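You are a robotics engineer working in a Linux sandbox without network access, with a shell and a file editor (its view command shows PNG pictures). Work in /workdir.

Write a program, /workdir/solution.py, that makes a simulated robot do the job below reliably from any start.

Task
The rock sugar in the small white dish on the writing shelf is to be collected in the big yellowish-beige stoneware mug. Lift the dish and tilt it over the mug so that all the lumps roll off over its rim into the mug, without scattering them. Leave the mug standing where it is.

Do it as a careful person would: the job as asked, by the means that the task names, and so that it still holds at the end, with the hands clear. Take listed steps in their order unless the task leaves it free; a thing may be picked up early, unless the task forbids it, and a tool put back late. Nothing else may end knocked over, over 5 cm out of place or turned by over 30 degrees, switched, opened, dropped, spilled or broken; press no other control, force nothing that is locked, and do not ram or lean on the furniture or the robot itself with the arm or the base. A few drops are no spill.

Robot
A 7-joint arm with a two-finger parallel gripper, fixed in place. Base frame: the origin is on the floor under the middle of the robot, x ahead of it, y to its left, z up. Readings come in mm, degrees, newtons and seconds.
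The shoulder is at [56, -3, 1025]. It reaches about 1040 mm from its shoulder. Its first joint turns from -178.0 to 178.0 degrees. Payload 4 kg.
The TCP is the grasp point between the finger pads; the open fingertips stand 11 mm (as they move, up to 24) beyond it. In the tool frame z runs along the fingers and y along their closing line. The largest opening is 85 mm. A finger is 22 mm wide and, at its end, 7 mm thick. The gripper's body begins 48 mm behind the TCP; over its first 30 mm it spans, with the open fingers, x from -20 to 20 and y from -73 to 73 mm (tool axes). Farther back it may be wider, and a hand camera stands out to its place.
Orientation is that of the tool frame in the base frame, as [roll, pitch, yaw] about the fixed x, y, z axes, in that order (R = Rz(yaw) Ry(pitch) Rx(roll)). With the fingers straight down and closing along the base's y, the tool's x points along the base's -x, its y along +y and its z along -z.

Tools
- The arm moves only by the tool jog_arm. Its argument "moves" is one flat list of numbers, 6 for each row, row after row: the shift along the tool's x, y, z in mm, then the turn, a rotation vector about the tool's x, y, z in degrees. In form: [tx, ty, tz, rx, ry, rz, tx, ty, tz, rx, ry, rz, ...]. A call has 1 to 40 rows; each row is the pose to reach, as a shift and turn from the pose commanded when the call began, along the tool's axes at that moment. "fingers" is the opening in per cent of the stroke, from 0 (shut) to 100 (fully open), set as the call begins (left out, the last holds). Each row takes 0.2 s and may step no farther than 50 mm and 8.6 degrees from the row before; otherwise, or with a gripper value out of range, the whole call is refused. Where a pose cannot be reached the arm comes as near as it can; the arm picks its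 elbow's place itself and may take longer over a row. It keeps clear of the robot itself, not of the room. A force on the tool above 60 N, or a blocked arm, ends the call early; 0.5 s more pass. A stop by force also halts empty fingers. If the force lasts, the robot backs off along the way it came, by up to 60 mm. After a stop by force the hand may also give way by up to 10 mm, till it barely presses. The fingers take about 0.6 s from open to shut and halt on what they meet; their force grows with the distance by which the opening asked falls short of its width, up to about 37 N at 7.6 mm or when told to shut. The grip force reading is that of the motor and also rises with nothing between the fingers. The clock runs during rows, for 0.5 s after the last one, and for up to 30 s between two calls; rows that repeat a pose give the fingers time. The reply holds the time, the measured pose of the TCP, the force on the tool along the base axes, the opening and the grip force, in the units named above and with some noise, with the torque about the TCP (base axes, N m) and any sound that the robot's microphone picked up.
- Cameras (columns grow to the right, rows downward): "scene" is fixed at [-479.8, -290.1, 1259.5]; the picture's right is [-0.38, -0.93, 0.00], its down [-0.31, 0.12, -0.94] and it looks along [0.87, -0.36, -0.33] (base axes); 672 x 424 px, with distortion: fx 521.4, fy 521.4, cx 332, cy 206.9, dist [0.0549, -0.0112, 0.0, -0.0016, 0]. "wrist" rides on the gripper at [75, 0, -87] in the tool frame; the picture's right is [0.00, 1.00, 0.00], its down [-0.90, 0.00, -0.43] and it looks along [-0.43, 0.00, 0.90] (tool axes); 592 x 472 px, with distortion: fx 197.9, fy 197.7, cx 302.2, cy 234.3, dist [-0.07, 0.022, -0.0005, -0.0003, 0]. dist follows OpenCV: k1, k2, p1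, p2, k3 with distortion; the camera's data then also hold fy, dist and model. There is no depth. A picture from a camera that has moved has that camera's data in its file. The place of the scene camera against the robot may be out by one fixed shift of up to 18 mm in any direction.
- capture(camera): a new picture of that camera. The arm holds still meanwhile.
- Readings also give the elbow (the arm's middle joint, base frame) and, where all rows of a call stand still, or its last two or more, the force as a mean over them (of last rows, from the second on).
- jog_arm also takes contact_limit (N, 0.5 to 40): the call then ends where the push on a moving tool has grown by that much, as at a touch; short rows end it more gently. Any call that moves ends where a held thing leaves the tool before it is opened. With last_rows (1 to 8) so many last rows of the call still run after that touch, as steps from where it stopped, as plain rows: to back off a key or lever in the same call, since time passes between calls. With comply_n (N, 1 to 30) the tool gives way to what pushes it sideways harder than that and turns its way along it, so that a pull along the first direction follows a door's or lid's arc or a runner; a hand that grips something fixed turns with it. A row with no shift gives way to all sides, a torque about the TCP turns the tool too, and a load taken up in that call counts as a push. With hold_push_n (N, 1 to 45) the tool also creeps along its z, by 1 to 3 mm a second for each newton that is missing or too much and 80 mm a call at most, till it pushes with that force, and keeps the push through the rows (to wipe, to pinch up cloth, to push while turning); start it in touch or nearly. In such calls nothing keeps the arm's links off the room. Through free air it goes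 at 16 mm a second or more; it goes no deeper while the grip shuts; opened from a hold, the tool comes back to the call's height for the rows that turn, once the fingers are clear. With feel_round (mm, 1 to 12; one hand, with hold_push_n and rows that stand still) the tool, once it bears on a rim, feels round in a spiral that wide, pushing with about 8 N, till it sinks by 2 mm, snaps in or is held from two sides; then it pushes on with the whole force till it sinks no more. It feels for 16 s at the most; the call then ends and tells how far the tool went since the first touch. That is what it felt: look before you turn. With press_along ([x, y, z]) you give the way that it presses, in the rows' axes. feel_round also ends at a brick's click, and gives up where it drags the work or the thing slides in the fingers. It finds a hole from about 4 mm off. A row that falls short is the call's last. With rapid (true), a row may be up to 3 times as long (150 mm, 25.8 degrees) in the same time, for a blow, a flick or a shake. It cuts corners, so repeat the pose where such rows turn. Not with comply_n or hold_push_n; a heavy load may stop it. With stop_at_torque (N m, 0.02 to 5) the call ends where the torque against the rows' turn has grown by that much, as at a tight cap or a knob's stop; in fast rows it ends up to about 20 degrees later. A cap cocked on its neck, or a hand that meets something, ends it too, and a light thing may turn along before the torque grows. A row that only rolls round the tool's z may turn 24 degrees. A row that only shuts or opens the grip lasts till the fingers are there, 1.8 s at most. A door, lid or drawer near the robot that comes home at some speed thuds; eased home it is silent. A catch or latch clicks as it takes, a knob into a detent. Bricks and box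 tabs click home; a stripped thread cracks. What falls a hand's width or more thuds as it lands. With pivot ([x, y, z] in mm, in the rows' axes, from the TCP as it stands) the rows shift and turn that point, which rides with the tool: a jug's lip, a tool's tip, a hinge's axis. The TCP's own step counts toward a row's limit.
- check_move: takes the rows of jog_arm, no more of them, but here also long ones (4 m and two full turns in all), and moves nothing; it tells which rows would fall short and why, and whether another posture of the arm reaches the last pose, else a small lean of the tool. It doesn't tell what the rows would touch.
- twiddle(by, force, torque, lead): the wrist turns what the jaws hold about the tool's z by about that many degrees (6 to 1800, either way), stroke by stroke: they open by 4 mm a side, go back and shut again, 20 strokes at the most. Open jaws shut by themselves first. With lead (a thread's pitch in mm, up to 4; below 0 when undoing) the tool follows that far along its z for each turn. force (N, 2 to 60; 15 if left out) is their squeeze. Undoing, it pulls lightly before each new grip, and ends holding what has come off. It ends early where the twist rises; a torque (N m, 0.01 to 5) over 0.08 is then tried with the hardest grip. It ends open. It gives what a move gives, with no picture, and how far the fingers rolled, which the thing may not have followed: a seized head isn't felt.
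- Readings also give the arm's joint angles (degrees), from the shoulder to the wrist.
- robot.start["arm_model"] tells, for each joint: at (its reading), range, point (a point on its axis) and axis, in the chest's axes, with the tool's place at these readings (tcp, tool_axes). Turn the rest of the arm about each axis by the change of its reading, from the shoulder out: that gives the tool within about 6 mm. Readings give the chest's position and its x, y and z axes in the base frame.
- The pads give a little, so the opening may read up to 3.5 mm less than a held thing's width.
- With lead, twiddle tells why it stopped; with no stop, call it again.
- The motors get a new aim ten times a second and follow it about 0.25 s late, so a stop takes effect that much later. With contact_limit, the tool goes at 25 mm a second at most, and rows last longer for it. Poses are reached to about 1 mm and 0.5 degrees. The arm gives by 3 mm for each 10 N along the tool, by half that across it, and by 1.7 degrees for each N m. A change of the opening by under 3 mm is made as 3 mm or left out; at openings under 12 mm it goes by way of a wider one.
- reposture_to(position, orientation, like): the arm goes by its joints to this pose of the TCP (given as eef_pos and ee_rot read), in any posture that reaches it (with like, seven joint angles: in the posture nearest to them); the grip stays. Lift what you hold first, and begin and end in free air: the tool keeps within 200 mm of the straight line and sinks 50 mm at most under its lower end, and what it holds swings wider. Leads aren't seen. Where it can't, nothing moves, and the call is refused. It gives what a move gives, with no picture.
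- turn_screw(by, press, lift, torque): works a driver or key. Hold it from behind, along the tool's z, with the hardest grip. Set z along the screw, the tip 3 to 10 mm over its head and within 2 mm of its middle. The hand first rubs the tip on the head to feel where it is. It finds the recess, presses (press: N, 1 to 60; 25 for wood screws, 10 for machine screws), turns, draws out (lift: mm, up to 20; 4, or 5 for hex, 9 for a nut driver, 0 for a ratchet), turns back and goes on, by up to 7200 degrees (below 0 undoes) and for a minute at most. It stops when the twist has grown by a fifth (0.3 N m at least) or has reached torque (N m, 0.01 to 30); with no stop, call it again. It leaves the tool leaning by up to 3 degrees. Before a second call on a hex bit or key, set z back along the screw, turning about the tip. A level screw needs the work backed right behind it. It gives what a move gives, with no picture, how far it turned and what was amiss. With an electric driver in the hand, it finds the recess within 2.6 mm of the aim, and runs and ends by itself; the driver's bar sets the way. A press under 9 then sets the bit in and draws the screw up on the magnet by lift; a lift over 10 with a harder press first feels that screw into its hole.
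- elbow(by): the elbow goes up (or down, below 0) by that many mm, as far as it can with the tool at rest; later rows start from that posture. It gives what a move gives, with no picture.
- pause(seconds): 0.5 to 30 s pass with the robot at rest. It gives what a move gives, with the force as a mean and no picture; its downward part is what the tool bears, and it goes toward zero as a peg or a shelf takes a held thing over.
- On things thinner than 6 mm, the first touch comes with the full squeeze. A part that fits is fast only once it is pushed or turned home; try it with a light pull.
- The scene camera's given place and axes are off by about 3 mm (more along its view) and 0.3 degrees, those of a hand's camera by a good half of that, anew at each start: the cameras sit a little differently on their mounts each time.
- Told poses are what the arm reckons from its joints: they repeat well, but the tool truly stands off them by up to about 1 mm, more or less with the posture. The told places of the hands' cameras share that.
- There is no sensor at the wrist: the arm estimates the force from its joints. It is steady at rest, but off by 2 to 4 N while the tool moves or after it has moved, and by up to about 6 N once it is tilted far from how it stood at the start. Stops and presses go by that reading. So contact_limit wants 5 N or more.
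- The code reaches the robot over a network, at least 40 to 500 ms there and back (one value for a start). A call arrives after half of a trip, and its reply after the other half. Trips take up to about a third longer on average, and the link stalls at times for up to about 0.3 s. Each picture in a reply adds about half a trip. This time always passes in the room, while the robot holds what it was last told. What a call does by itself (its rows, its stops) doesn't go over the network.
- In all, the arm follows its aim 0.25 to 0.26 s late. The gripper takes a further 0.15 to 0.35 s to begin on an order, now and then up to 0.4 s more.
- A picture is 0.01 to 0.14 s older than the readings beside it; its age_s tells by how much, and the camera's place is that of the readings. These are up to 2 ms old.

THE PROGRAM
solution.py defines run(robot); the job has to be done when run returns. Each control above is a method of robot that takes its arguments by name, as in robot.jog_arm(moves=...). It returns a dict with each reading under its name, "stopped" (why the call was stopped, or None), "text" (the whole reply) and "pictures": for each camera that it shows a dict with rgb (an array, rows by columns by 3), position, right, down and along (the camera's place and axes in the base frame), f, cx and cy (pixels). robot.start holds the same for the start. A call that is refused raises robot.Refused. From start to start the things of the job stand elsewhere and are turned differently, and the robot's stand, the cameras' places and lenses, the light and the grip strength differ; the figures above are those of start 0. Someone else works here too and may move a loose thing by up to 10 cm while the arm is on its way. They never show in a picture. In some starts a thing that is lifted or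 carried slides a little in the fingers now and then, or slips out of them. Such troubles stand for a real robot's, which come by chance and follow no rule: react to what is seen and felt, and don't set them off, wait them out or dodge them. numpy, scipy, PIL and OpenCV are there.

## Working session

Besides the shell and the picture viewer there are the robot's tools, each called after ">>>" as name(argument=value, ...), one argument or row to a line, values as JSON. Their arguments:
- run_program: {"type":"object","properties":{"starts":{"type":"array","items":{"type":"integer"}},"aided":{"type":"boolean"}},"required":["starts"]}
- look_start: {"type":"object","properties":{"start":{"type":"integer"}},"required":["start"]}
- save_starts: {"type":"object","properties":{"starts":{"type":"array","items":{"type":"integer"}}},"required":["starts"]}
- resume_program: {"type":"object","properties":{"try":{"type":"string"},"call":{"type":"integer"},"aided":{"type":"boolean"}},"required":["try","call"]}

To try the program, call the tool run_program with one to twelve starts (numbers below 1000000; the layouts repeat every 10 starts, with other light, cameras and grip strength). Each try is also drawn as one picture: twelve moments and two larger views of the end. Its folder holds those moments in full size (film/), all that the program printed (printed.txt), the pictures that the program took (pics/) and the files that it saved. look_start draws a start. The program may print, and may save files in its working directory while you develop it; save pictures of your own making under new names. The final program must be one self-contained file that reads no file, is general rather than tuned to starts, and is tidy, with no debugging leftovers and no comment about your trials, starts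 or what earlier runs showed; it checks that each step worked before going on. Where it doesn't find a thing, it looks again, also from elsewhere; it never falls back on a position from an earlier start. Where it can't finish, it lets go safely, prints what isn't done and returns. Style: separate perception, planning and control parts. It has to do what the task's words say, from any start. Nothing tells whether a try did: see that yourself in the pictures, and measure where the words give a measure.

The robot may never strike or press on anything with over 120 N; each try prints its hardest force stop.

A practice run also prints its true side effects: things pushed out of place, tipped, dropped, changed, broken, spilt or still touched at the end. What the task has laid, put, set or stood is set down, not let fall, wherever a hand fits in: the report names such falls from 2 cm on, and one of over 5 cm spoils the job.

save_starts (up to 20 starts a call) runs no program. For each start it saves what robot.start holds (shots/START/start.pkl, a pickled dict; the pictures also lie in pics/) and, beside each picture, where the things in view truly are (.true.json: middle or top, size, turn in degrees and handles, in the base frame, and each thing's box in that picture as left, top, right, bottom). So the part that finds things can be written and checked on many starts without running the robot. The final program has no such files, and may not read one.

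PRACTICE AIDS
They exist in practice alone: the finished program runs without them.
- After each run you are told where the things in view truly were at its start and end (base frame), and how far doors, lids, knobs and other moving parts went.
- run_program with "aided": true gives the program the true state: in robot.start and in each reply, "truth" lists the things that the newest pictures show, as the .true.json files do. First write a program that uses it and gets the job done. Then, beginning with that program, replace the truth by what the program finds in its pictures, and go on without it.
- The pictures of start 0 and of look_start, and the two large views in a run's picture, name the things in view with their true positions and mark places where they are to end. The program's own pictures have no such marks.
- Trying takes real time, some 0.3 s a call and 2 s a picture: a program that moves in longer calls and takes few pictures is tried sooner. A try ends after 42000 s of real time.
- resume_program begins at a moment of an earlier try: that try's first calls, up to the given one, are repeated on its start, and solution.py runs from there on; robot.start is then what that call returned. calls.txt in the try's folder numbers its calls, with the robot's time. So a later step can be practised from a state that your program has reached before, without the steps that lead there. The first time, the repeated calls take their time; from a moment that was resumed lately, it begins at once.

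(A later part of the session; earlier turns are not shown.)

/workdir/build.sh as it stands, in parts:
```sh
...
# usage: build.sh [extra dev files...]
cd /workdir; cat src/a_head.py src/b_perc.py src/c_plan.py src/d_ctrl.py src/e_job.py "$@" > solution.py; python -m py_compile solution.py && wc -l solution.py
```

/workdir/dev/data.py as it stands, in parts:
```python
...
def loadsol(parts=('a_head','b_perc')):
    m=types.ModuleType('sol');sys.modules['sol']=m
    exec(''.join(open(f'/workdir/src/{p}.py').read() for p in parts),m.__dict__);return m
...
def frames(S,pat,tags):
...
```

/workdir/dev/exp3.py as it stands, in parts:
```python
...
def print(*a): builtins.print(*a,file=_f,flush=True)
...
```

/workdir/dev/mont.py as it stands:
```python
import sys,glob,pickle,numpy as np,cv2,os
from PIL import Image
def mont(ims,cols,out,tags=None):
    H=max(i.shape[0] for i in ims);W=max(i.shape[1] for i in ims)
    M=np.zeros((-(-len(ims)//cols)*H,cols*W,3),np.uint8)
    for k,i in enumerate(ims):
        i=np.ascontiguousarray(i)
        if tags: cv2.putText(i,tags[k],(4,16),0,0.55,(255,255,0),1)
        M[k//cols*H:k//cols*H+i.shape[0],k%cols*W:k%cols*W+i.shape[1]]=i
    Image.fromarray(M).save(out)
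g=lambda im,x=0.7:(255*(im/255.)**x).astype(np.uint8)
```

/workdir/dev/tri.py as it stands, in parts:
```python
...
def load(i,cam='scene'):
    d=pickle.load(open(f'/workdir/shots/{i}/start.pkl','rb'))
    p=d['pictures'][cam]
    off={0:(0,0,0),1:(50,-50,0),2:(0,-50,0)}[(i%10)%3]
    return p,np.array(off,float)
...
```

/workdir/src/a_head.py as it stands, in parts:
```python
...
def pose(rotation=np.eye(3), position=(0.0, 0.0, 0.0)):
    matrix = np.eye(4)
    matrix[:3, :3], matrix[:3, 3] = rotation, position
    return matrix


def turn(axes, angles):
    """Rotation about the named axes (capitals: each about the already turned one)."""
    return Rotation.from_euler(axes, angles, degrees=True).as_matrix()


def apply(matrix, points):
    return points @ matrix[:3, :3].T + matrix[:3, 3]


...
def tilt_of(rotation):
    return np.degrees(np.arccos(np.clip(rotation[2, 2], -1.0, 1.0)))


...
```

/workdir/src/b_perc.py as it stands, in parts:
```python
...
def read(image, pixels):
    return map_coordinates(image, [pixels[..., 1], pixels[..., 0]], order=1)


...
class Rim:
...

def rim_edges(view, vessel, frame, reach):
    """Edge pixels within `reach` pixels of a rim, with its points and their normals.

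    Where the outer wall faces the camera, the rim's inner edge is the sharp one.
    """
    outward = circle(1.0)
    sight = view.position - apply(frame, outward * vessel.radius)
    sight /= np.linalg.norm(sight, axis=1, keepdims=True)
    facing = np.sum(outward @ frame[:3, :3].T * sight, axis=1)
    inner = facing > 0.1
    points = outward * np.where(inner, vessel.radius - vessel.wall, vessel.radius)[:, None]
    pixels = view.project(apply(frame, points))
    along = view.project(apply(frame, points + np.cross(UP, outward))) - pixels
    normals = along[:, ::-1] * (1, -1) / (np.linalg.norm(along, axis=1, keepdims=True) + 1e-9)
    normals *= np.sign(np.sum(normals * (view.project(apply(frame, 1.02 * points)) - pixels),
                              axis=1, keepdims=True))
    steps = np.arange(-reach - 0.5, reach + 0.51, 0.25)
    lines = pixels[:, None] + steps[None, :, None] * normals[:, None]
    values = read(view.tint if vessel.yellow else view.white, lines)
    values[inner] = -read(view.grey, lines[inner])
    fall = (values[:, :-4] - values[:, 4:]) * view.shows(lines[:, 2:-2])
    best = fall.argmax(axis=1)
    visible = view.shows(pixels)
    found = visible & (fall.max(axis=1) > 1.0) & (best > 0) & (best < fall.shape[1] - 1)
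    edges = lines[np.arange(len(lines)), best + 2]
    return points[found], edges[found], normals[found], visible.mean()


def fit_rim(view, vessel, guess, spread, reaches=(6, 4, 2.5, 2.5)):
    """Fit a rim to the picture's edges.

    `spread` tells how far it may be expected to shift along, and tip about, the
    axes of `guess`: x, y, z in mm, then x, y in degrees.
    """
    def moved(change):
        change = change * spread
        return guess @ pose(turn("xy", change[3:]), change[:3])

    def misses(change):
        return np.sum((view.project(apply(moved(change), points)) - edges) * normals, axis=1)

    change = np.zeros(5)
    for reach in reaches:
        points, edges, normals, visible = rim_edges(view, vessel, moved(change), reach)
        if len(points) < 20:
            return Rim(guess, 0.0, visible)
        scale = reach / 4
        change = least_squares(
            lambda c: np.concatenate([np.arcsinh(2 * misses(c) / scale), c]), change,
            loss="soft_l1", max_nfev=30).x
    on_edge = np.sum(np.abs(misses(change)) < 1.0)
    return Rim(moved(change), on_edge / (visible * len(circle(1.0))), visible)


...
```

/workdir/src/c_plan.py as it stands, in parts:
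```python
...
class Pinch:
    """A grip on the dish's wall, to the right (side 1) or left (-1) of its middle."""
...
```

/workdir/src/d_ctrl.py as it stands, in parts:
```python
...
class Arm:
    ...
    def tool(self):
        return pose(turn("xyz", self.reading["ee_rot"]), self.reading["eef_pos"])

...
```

>>> run_program(
  starts=[1,10],
  aided=true,
)

```text
start 1: the program ran to its end; ended at 89 s after 40 calls; force stops 0; side effects: none; picture: runs/006_start1/film.png
truly, at the start (base frame, mm): sugar dish middle [250.0, -670.0, 745.0], turned -90.0 degrees; stoneware mug middle [124.0, -754.0, 787.0], turned -165.0 degrees; crumpled wrapper middle [-368.0, -641.0, 1151.0], turned 180.0 degrees
truly, at the end (base frame, mm): sugar dish middle [250.0, -668.0, 745.0], turned -89.0 degrees; stoneware mug middle [124.0, -754.0, 787.0], turned -165.0 degrees; pencil middle [198.0, -884.0, 809.0], turned -29.0 degrees; pen middle [250.0, -886.0, 795.0], turned -152.0 degrees; marker pen middle [227.0, -883.0, 791.0], turned 17.0 degrees; pen middle [201.0, -915.0, 795.0], turned 29.0 degrees; pencil middle [253.0, -915.0, 809.0], turned 150.0 degrees; envelope middle [-29.0, -805.0, 742.0], turned 7.0 degrees; envelope middle [-30.0, -803.0, 741.0], turned 1.0 degrees; booklet middle [-27.0, -804.0, 737.0], turned 1.0 degrees; booklet middle [-21.0, -800.0, 729.0], turned -3.0 degrees; booklet middle [419.0, -807.0, 786.0], turned -173.0 degrees; envelope middle [-29.0, -804.0, 732.0], turned 7.0 degrees; booklet middle [420.0, -809.0, 782.0], turned -173.0 degrees; pen pot middle [225.0, -900.0, 769.0], turned -90.0 degrees; pen middle [224.0, -928.0, 795.0], turned 91.0 degrees
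Done: the sugar is in the mug and the dish is back in its place.

start 10: the program ran to its end; ended at 81 s after 40 calls; force stops 0; side effects: none; picture: runs/006_start10/film.png
truly, at the start (base frame, mm): sugar dish middle [200.0, -620.0, 745.0], turned -90.0 degrees; stoneware mug middle [74.0, -704.0, 787.0], turned -165.0 degrees; crumpled wrapper middle [-418.0, -591.0, 1151.0], turned 180.0 degrees
truly, at the end (base frame, mm): sugar dish middle [200.0, -620.0, 745.0], turned -89.0 degrees; stoneware mug middle [74.0, -704.0, 787.0], turned -165.0 degrees; pencil middle [148.0, -834.0, 809.0], turned -29.0 degrees; pen middle [200.0, -836.0, 795.0], turned -152.0 degrees; marker pen middle [177.0, -833.0, 791.0], turned 17.0 degrees; pen middle [151.0, -865.0, 795.0], turned 29.0 degrees; pencil middle [203.0, -865.0, 809.0], turned 150.0 degrees; booklet middle [369.0, -757.0, 786.0], turned -173.0 degrees; booklet middle [370.0, -759.0, 782.0], turned -173.0 degrees; envelope middle [-79.0, -755.0, 742.0], turned 7.0 degrees; envelope middle [-80.0, -753.0, 741.0], turned 1.0 degrees; pen pot middle [175.0, -850.0, 769.0], turned -90.0 degrees; booklet middle [-77.0, -754.0, 737.0], turned 1.0 degrees; booklet middle [-71.0, -750.0, 729.0], turned -3.0 degrees; pen middle [174.0, -878.0, 795.0], turned 91.0 degrees; letter middle [380.0, -770.0, 789.0], its own corners [[434.0, -596.0, 789.0], [234.0, -661.0, 789.0], [326.0, -944.0, 786.0], [525.0, -879.0, 785.0]], 100% lying open
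Done: the sugar is in the mug and the dish is back in its place.
```

```bash
cd /workdir && cut -c1-330 runs/006_start1/log.txt
```

```text
    find_standing ('mug', None)
    find_standing ('mug', array([ 140.5, -754. ,  853.1]))
   7.5 reach_for_dish/survey/search {'moves': 21} [ 103.7 -405.2 1138.8] w 85.2 F [ 1.7  0.6 -1.4] [-81  -5   2  99   1  61   0] 
pic 1 reach_for_dish/survey/search/look
      truth sugar dish [250.0, -670.0, 745.0] -90.0 0
      truth stoneware mug [124.0, -754.0, 787.0] -165.0 0
    find_standing ('mug', array([ 143.1, -751.4,  857.6]))
    find_standing ('dish', array([ 252.2, -670.3,  776. ]))
  12.0 reach_for_dish/survey {'moves': 8} [ 173.8 -583.3 1002.6] w 85.2 F [ 2.8 -0.5 -2.3] [-81  25  -3  89   2  42  -2] 
pic 2 reach_for_dish/survey/look
      truth sugar dish [250.0, -670.0, 745.0] -90.0 0
      truth stoneware mug [124.0, -754.0, 787.0] -165.0 0
    find_standing ('mug', array([ 142. , -749.4,  858.7]))
    find_standing ('dish', array([ 250.3, -669.3,  776.4]))
    plan_pinch (Pinch(heading=np.float64(-89.12354303971412), lean=20.0, side=1), -74)
  15.3 reach_for_dish {'moves': 5} [ 209.  -663.4  906.9] w 85.2 F [1.6 0.6 0.2] [-74  44   4  71   3  46 -14] 
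  16.4 reach_for_dish/lift_elbow {'by': 150} [ 208.5 -663.6  907.1] w 85.2 F [2.1 0.3 0.6] [-74  44   4  71   2  46 -14]  out of reach, approached as far as the arm can: row 1
  18.3 reach_for_dish/set_opening {'moves': 3, 'fingers': 31.764705882352942} [ 208.5 -663.6  907.2] w 27.6 F [ 2.2 -0.1  0.6] [-73  44   4  71   2  46 -15]  mean force: [2.16, 0.05, 0.77]
pic 3 reach_for_dish/look
      truth sugar dish [250.0, -670.0, 745.0] -90.0 0
      truth stoneware mug [124.0, -754.0, 787.0] -165.0 0
    find_again ('mug', array([ 141.5, -749.2,  858.2]))
    find_again ('dish', array([ 250.5, -670.3,  772.6]))
  23.4 reach_for_dish {'moves': 10, 'contact_limit': 7.0} [ 208.8 -664.6  809.8] w 27.6 F [ 1.8 -0.2  0.6] [-74  51   3  76   4  34 -16] 
pic 4 reach_for_dish/look
      truth sugar dish [250.0, -670.0, 745.0] -90.0 0
      truth stoneware mug [124.0, -754.0, 787.0] -165.0 0
    find_again ('dish', array([ 250.7, -669.2,  770.4]))
  26.7 reach_for_dish {'moves': 11, 'contact_limit': 7.0} [ 209.4 -664.   771.9] w 27.6 F [ 1.7 -0.7  0.4] [-73  54   4  77   4  30 -17] 
  28.4 lift_dish/set_opening {'moves': 3, 'fingers': 0.0} [ 209.5 -664.1  772.7] w 5.6 F [ 0.4 -1.   0.5] [-73  54   4  78   4  29 -17]  mean force: [0.61, -0.88, 0.19]
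pic 5 lift_dish/watch_hold/look
      truth sugar dish [250.0, -668.0, 745.0] -88.0 1
      truth stoneware mug [124.0, -754.0, 787.0] -165.0 0
    find_held (array([-1.4,  0.1,  4. ]), array([ 0. , -0.5,  0. ]))
  30.4 lift_dish/carry {'moves': 4} [ 209.5 -663.6  781.7] w 5.6 F [ 1.2 -0.7 -2.9] [-73  53   4  77   4  30 -17] 
  32.2 lift_dish/pause {'seconds': 1.0} [ 209.6 -663.5  781.6] w 5.6 F [ 1.4 -0.7 -2.9] [-73  53   4  77   4  30 -17]  mean force: [1.37, -0.57, -2.87]
pic 6 lift_dish/watch_hold/look
      truth sugar dish [250.0, -668.0, 753.0] -87.0 3
      truth stoneware mug [124.0, -754.0, 787.0] -165.0 0
    find_held (array([-0.9, -0.1,  1.8]), array([ 0.5,  0.3, -0. ]))
  35.8 lift_dish/carry {'moves': 11} [ 208.4 -664.4  937.7] w 5.6 F [-0.5  1.2 -4.8] [-74  42   4  68   2  50 -14] 
pic 7 pour/watch_mug/watch_hold/look
      truth sugar dish [249.0, -668.0, 909.0] -87.0 2
      truth stoneware mug [124.0, -754.0, 787.0] -165.0 0
    find_held None
    find_again ('mug', array([ 141.3, -749.3,  858.2]))
  38.7 pour/go_over_mug/carry {'moves': 7} [  97.4 -748.4  935.4] w 5.6 F [ 0.9 -1.4 -1.2] [-88  52  -1  48  -1  59   4] 
  39.7 pour/go_over_mug/lift_elbow {'by': 150} [  97.1 -748.2  935.8] w 5.6 F [ 1.5 -1.2 -2.3] [-88  52  -1  48  -1  60   4]  out of reach, approached as far as the arm can: row 1
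check pour/go_over_mug/can_follow {'stopped': None, 'text': 'every row is in reach', 'every row is in reach': '', 'pictures': {}}
  45.6 pour/carry {'moves': 25} [ 156.6 -805.1  949.7] w 5.6 F [ 0.9 -0.6 -2.2] [-91  49 -18  68  36  22  96] 
pic 8 pour/watch_mug/watch_hold/look
      truth sugar dish [130.0, -806.0, 907.0] 17.0 59
      truth stoneware mug [124.0, -754.0, 787.0] -165.0 0
    find_held (array([-0.5, -0.1,  1.5]), array([ 0.1,  0.8, -0. ]))
    find_again ('mug', array([ 141.1, -746.3,  856.7]))
  53.3 pour/carry {'moves': 32} [ 169.  -720.   935.7] w 5.6 F [ 2.2 -0.2 -1.1] [-54  78  38 105 -25 -90 106] 
  55.5 pour/pause {'seconds': 1.5} [ 168.9 -720.1  935.3] w 5.6 F [ 2.2  0.4 -1.6] [-54  78  38 105 -25 -90 106]  mean force: [2.33, 0.23, -1.58]
  63.6 pour/carry {'moves': 36} [  96.7 -744.   924.3] w 5.2 F [ 2.   0.4 -1.3] [-90  53  -6  50   4  58   2] 
pic 9 pour/watch_hold/look
      truth sugar dish [137.0, -745.0, 896.0] -82.0 3
      truth stoneware mug [124.0, -754.0, 787.0] -165.0 0
    find_held (array([-1. , -0.3,  1.9]), array([ 0.5, -2.2,  0. ]))
    sugar_share 0.0003
  65.1 withdraw/put_back/carry {'moves': 1} [  96.6 -743.9  935.7] w 5.2 F [-0.5  0.1 -2.8] [-90  52  -6  48   4  60   2] 
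  67.3 withdraw/put_back {'moves': 7} [ 210.1 -664.4  937.1] w 5.2 F [ 2.1  0.6 -1.1] [-75  43   0  66   6  53 -17] 
pic 10 withdraw/put_back/watch_mug/watch_hold/look
      truth sugar dish [250.0, -669.0, 908.0] -88.0 3
      truth stoneware mug [124.0, -754.0, 787.0] -165.0 0
    find_held None
    find_again ('mug', array([ 141.1, -749.6,  858. ]))
  74.6 withdraw/put_back {'moves': 15, 'contact_limit': 7.0} [ 209.8 -663.7  786.6] w 5.2 F [-0.1 -0.6 -0.5] [-75  54   1  75   8  34 -20] 
pic 11 withdraw/put_back/watch_hold/look
      truth sugar dish [250.0, -668.0, 758.0] -88.0 3
      truth stoneware mug [124.0, -754.0, 787.0] -165.0 0
    find_held (array([-1.3, -0.9,  2.8]), array([ 0.2, -2.7,  0. ]))
  78.1 withdraw/put_back {'moves': 11, 'contact_limit': 7.0} [ 210.2 -663.6  774.6] w 5.2 F [-0.3 -1.7  2.4] [-75  55   0  75   7  33 -19] 
  79.8 withdraw/put_back/let_go/set_opening {'moves': 3, 'fingers': 31.764705882352942} [ 210.3 -664.2  772.4] w 26.8 F [-0.6 -0.3  0.9] [-75  55   1  74   7  33 -19]  mean force: [-0.58, -0.27, 1.77]
  81.9 withdraw/put_back/let_go/rise_to {'moves': 7} [ 210.  -663.6  905.6] w 26.8 F [2.3 1.4 1.3] [-76  45  -1  68   7  50 -18] 
  83.6 inspect {'moves': 4} [ 127.  -615.9  949. ] w 26.8 F [-1.   1.6 -1.5] [-88  31  -6  88   6  36  -4] 
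pic 12 inspect/look
      truth sugar dish [250.0, -668.0, 745.0] -89.0 0
      truth stoneware mug [124.0, -754.0, 787.0] -165.0 0
    sugar_share 0.2346
  86.1 inspect/survey/set_opening {'moves': 3, 'fingers': 100.0} [ 126.9 -616.   948.5] w 85.2 F [-0.9  0.8 -1. ] [-88  31  -6  89   6  35  -5]  mean force: [-1.07, 0.95, -1.05]
  88.2 inspect/survey {'moves': 3} [ 171.4 -581.  1003.4] w 85.2 F [-0.8  1.1 -0.4] [-85  24  -8  89   5  42  -4] 
pic 13 inspect/survey/look
      truth sugar dish [250.0, -668.0, 745.0] -89.0 0
      truth stoneware mug [124.0, -754.0, 787.0] -165.0 0
    find_standing ('mug', array([ 141.5, -750.3,  858.3]))
    find_standing ('dish', array([ 250.8, -668.2,  776.4]))
```

View /workdir/runs/006_start1/film.png

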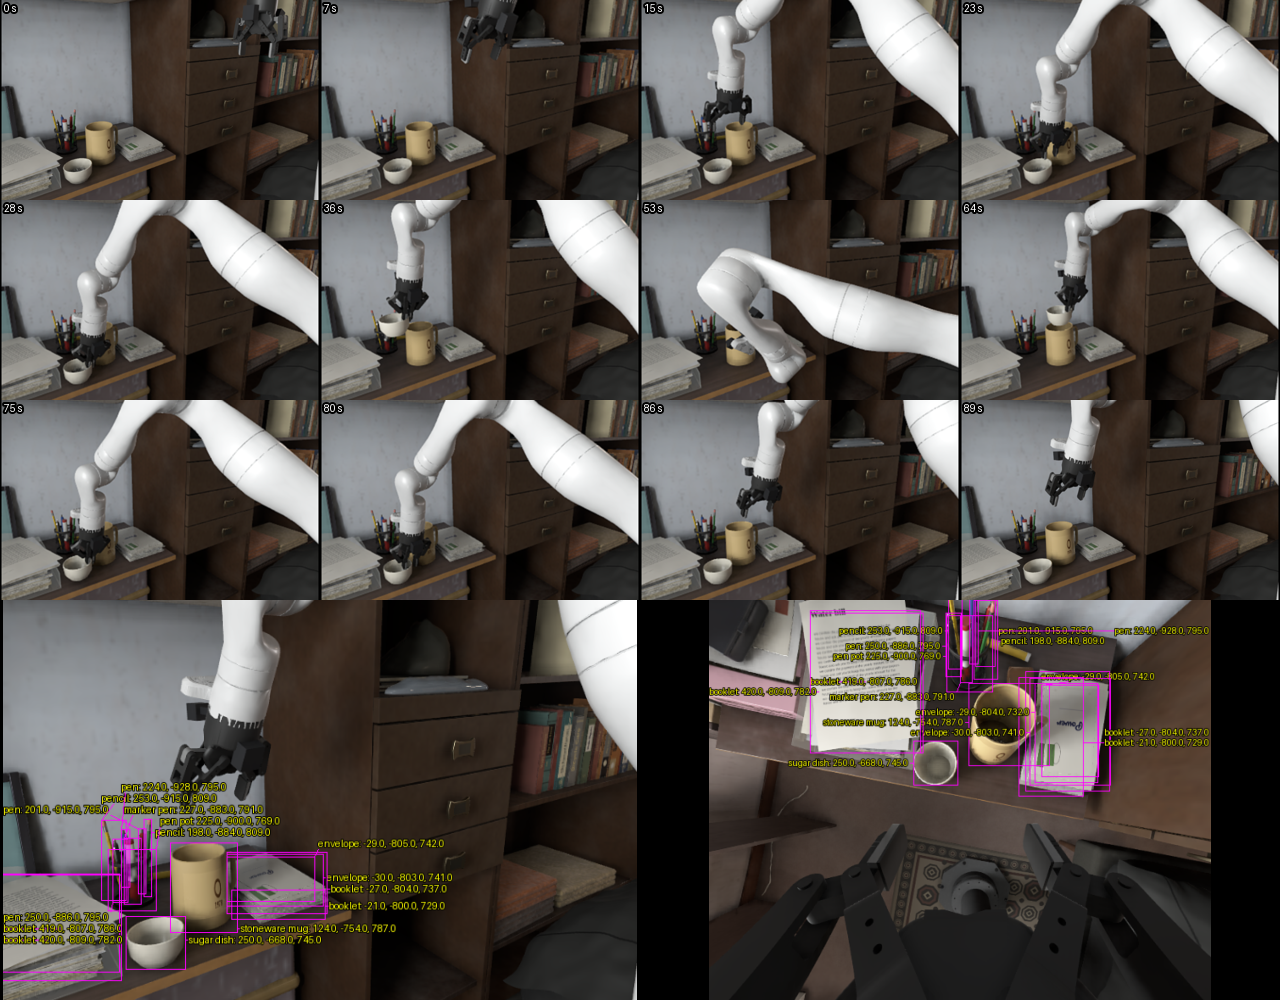

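```bash
cd /workdir/dev && grep -n "find_held\|share\|check\|Pinch" ../runs/006_start10/log.txt | cut -c1-200; cat > pm.py <<'E'
# montage of a run's wrist pictures: pm.py run idx...
from mont import *
ims=[];tags=[]
for a in sys.argv[1:]:
    r,idx=a.split(':')
    for i in idx.split(','):
        f=glob.glob(f'/workdir/runs/{r}/{int(i):02d}_*_wrist.pkl')[0]
        ims.append(g(pickle.load(open(f,'rb'))['pictures']['wrist']['rgb']));tags.append(r+' '+os.path.basename(f)[:-10])
mont(ims,min(3,len(ims)),'/workdir/dev/v/a.png',tags)
E
python pm.py 006_start1:7,8,9 006_start10:7,10,12
```

```text
15:    plan_pinch (Pinch(heading=np.float64(-92.2052701969071), lean=20.0, side=1), -77)
34:    find_held (array([-0.4, -0.1,  4.5]), array([ 1. ,  0.3, -0. ]))
40:    find_held (array([-0.9,  0.2,  2.8]), array([ 0.2, -0. ,  0. ]))
45:    find_held (array([-2.6, -0.9,  3.8]), array([ 0.4, -3.2,  0. ]))
49:check pour/go_over_mug/can_follow {'stopped': None, 'text': 'every row is in reach', 'every row is in reach': '', 'pictures': {}}
54:    find_held (array([-0.9, -0. ,  2.8]), array([ 0. , -0.6,  0. ]))
62:    find_held (array([-0.8,  0.3,  2.9]), array([ 0. , -0.1,  0. ]))
63:    sugar_share 0.0
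69:    find_held None
75:    find_held (array([-0.9,  0.3,  2.9]), array([ 0.1, -0.1,  0. ]))
83:    sugar_share 0.3471
```

View /workdir/dev/v/a.png

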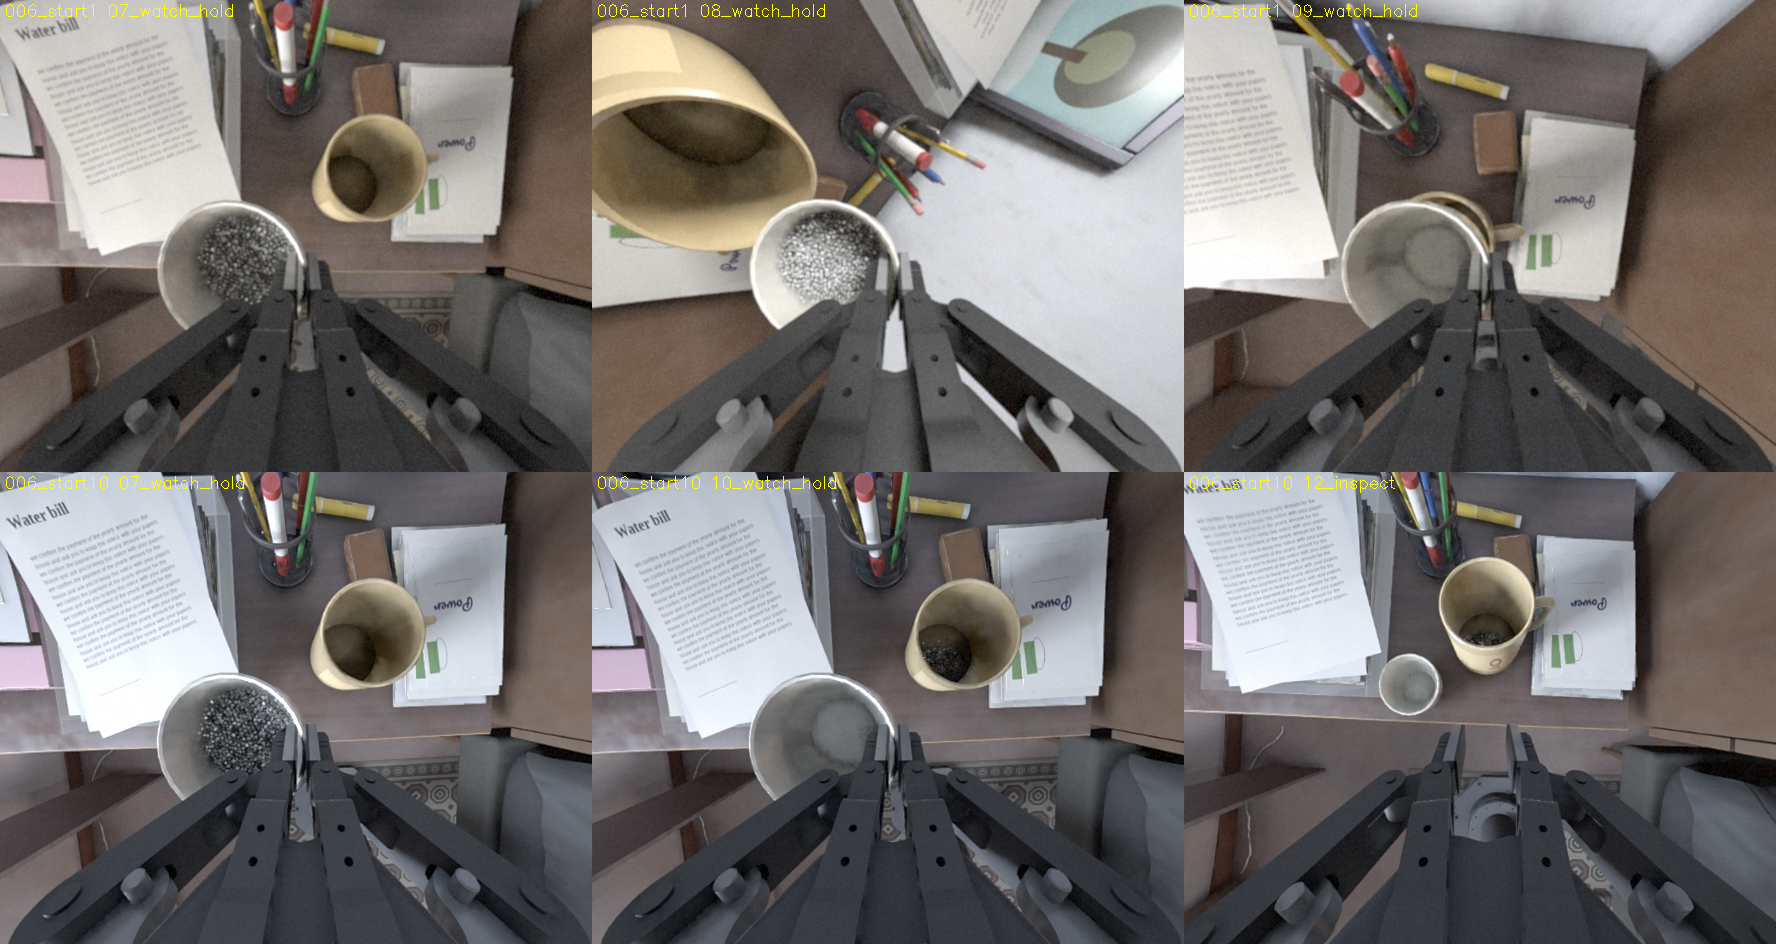

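```bash
cd /workdir && python - <<'E'
s=open('src/b_perc.py').read()
s=s.replace('''def rim_edges(view, vessel, frame, reach):
    """Edge pixels within `reach` pixels of a rim, with its points and their normals.

    Where the outer wall faces the camera, the rim's inner edge is the sharp one.
    """''','''def rim_edges(view, vessel, frame, reach, inner_only):
    """Edge pixels within `reach` pixels of a rim, with its points and their normals.

    Where the outer wall faces the camera, the rim's inner edge is the sharp one. It
    also is all round, if the background is as pale as the vessel.
    """''')
s=s.replace("inner = facing > 0.1\n","inner = (facing > 0.1) | inner_only\n")
s=s.replace("def fit_rim(view, vessel, guess, spread, reaches=(6, 4, 2.5, 2.5)):","def fit_rim(view, vessel, guess, spread, inner_only=False):")
s=s.replace('''    for reach in reaches:
        points, edges, normals, visible = rim_edges(view, vessel, moved(change), reach)''','''    for reach in (6, 4, 2.5, 2.5):
        points, edges, normals, visible = rim_edges(view, vessel, moved(change), reach, inner_only)''')
open('src/b_perc.py','w').write(s)
E
cd dev && cat > t11.py <<'E'
from data import *
S=loadsol(('a_head','b_perc','c_plan'))
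np.set_printoptions(precision=1,suppress=True,linewidth=200)
N=S.Pinch(0,20,1).hold
def fh(v,io):
    rims=[S.fit_rim(v,S.DISH,v.tool@N@S.pose(S.turn('y',s)),np.array([2,.25,2,.2,6]),io) for s in (0,-10,10,-20,20)]
    return max(rims,key=lambda r:r.support)
import itertools
for r,s,tag,v,T,p in itertools.chain(frames(S,'005_*',('lift','t75','over')),frames(S,'006_*',('watch',))):
    o=f'{r} {tag} {T["dt"]["tilt"]}'
    for io in(False,True):
        rim=fh(v,io);c=S.apply(rim.frame,np.array([0,0,-25.]))
        o+=f' | {(c-T["dt"]["centre"])@v.tool[:3,:3]} {S.tilt_of(rim.frame)-T["dt"]["tilt"]:.1f} s{rim.support:.2f}'
    print(o)
E
python t11.py
```

```text
005_start1 lift 3 | [-0.3 -0.8  0.1] -0.4 s0.84 | [ 0.1 -0.3 -0.6] 0.1 s0.72
005_start1 t75 72 | [ 1.  -0.6 -1.6] 0.3 s0.93 | [ 1.9 -0.2 -2.8] 0.6 s0.85
005_start1 over 13 | [-0.3 -0.1 -1.2] 0.5 s0.98 | [ 2.4  0.2 -2.9] 3.2 s0.74
005_start10 lift 4 | [-0.1 -0.4 -1. ] -0.1 s0.97 | [ 0.2 -0.5 -1.1] -0.0 s0.88
005_start10 t75 75 | [ 2.8 -0.1 -3.2] -0.8 s0.93 | [ 3.4 -0.  -4. ] -0.8 s0.90
005_start10 over 6 | [ 0.2 -0.  -0.5] -0.0 s0.97 | [ 0.1 -0.3 -0.5] -0.5 s0.78
005_start6 lift 3 | [1.3 0.8 0.9] 0.8 s0.87 | [-0.1 -0.9  0.4] 2.2 s0.85
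005_start6 t75 75 | [0.9 1.1 1.2] -0.4 s0.90 | [1.8 1.3 0.1] -0.6 s0.82
005_start6 over 10 | [1.6 1.2 0.2] 1.9 s0.81 | [ 2.4  1.7 -0.8] 2.5 s0.72
005_start7 lift 3 | [ 1.7 -1.1 -0.7] 0.9 s0.89 | [ 3.1  0.  -2.4] 1.4 s0.67
005_start7 t75 77 | [ 2.1  0.4 -1.4] -0.7 s0.82 | [ 3.4  0.9 -2.9] -1.0 s0.85
005_start7 over 3 | [ 2.3  0.  -0.9] 1.1 s0.91 | [ 3.5  0.7 -2.2] 1.9 s0.68
005_start8 lift 3 | [ 0.9 -0.2  0.7] 0.3 s0.83 | [ 0.3 -0.9 -0.5] 1.2 s0.79
005_start8 t75 75 | [ 2.6  1.7 -0.1] -1.0 s0.91 | [2.6 0.8 0. ] 0.6 s0.84
005_start8 over 6 | [ 0.8 -0.6  1.6] -0.1 s0.97 | [ 0.3 -0.9 -0.5] -2.4 s0.79
005_start9 lift 3 | [ 1.1  1.9 -1.5] 0.8 s0.85 | [ 2.8  3.5 -3.5] 1.3 s0.65
005_start9 t75 76 | [-0.6 -0.1 -1.3] -1.3 s0.86 | [ 0.5  0.2 -2.6] -2.0 s0.93
005_start9 over 14 | [ 0.4  0.1 -0.1] 0.0 s0.96 | [ 4.6  2.2 -4.5] 4.1 s0.75
006_start1 watch 1 | [-0.4 -0.4 -1.8] 1.9 s0.76 | [-0.1  0.8 -4.2] 3.0 s0.75
006_start1 watch 3 | [-1.   0.2 -1. ] -0.1 s0.76 | [-1.6  0.  -2.2] 1.4 s0.87
006_start1 watch 2 | [-1.3 -0.3 -0.4] 1.4 s0.59 | [-0.6  0.  -0.4] 0.6 s0.75
006_start1 watch 59 | [ 0.3 -2.2 -0.8] 1.2 s0.84 | [ 1.4 -1.6 -1.4] 2.0 s0.82
006_start1 watch 3 | [-0.8 -0.8 -0.6] -0.2 s0.93 | [-0.6 -0.6 -0.9] 0.1 s0.73
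006_start1 watch 3 | [-0.4 -0.3 -1.1] 0.4 s0.60 | [-0.8 -0.4 -1. ] 0.1 s0.86
006_start1 watch 3 | [-0.9 -0.1 -0.2] -0.4 s0.84 | [-1.4 -0.  -2. ] 0.7 s0.82
006_start10 watch 0 | [ 0.5  0.3 -1.4] 1.4 s0.84 | [ 0.5  0.8 -3.7] 4.0 s0.83
006_start10 watch 2 | [-0.4 -0.3 -0.9] 0.6 s0.84 | [-0.7 -0.3 -2.7] 2.1 s0.91
006_start10 watch 2 | [ 0.3  1.4 -2.4] 2.0 s0.65 | [ 0.5  0.4 -1.4] 0.9 s0.91
006_start10 watch 62 | [ 1.6 -1.4 -0.9] 0.0 s0.82 | [ 2.  -1.4 -1.2] 2.1 s0.76
006_start10 watch 2 | [-0.   0.1 -0.6] 1.0 s0.85 | [ 0.3  0.1 -0.8] 1.0 s0.85
006_start10 watch 1 | [-1.   0.5 -1.2] 1.9 s0.58 | [-0.3  0.2 -0.9] 0.4 s0.85
006_start10 watch 1 | [ 0.1  0.2 -1. ] 0.2 s0.82 | [-0.3  0.1 -2.7] 2.5 s0.85
```

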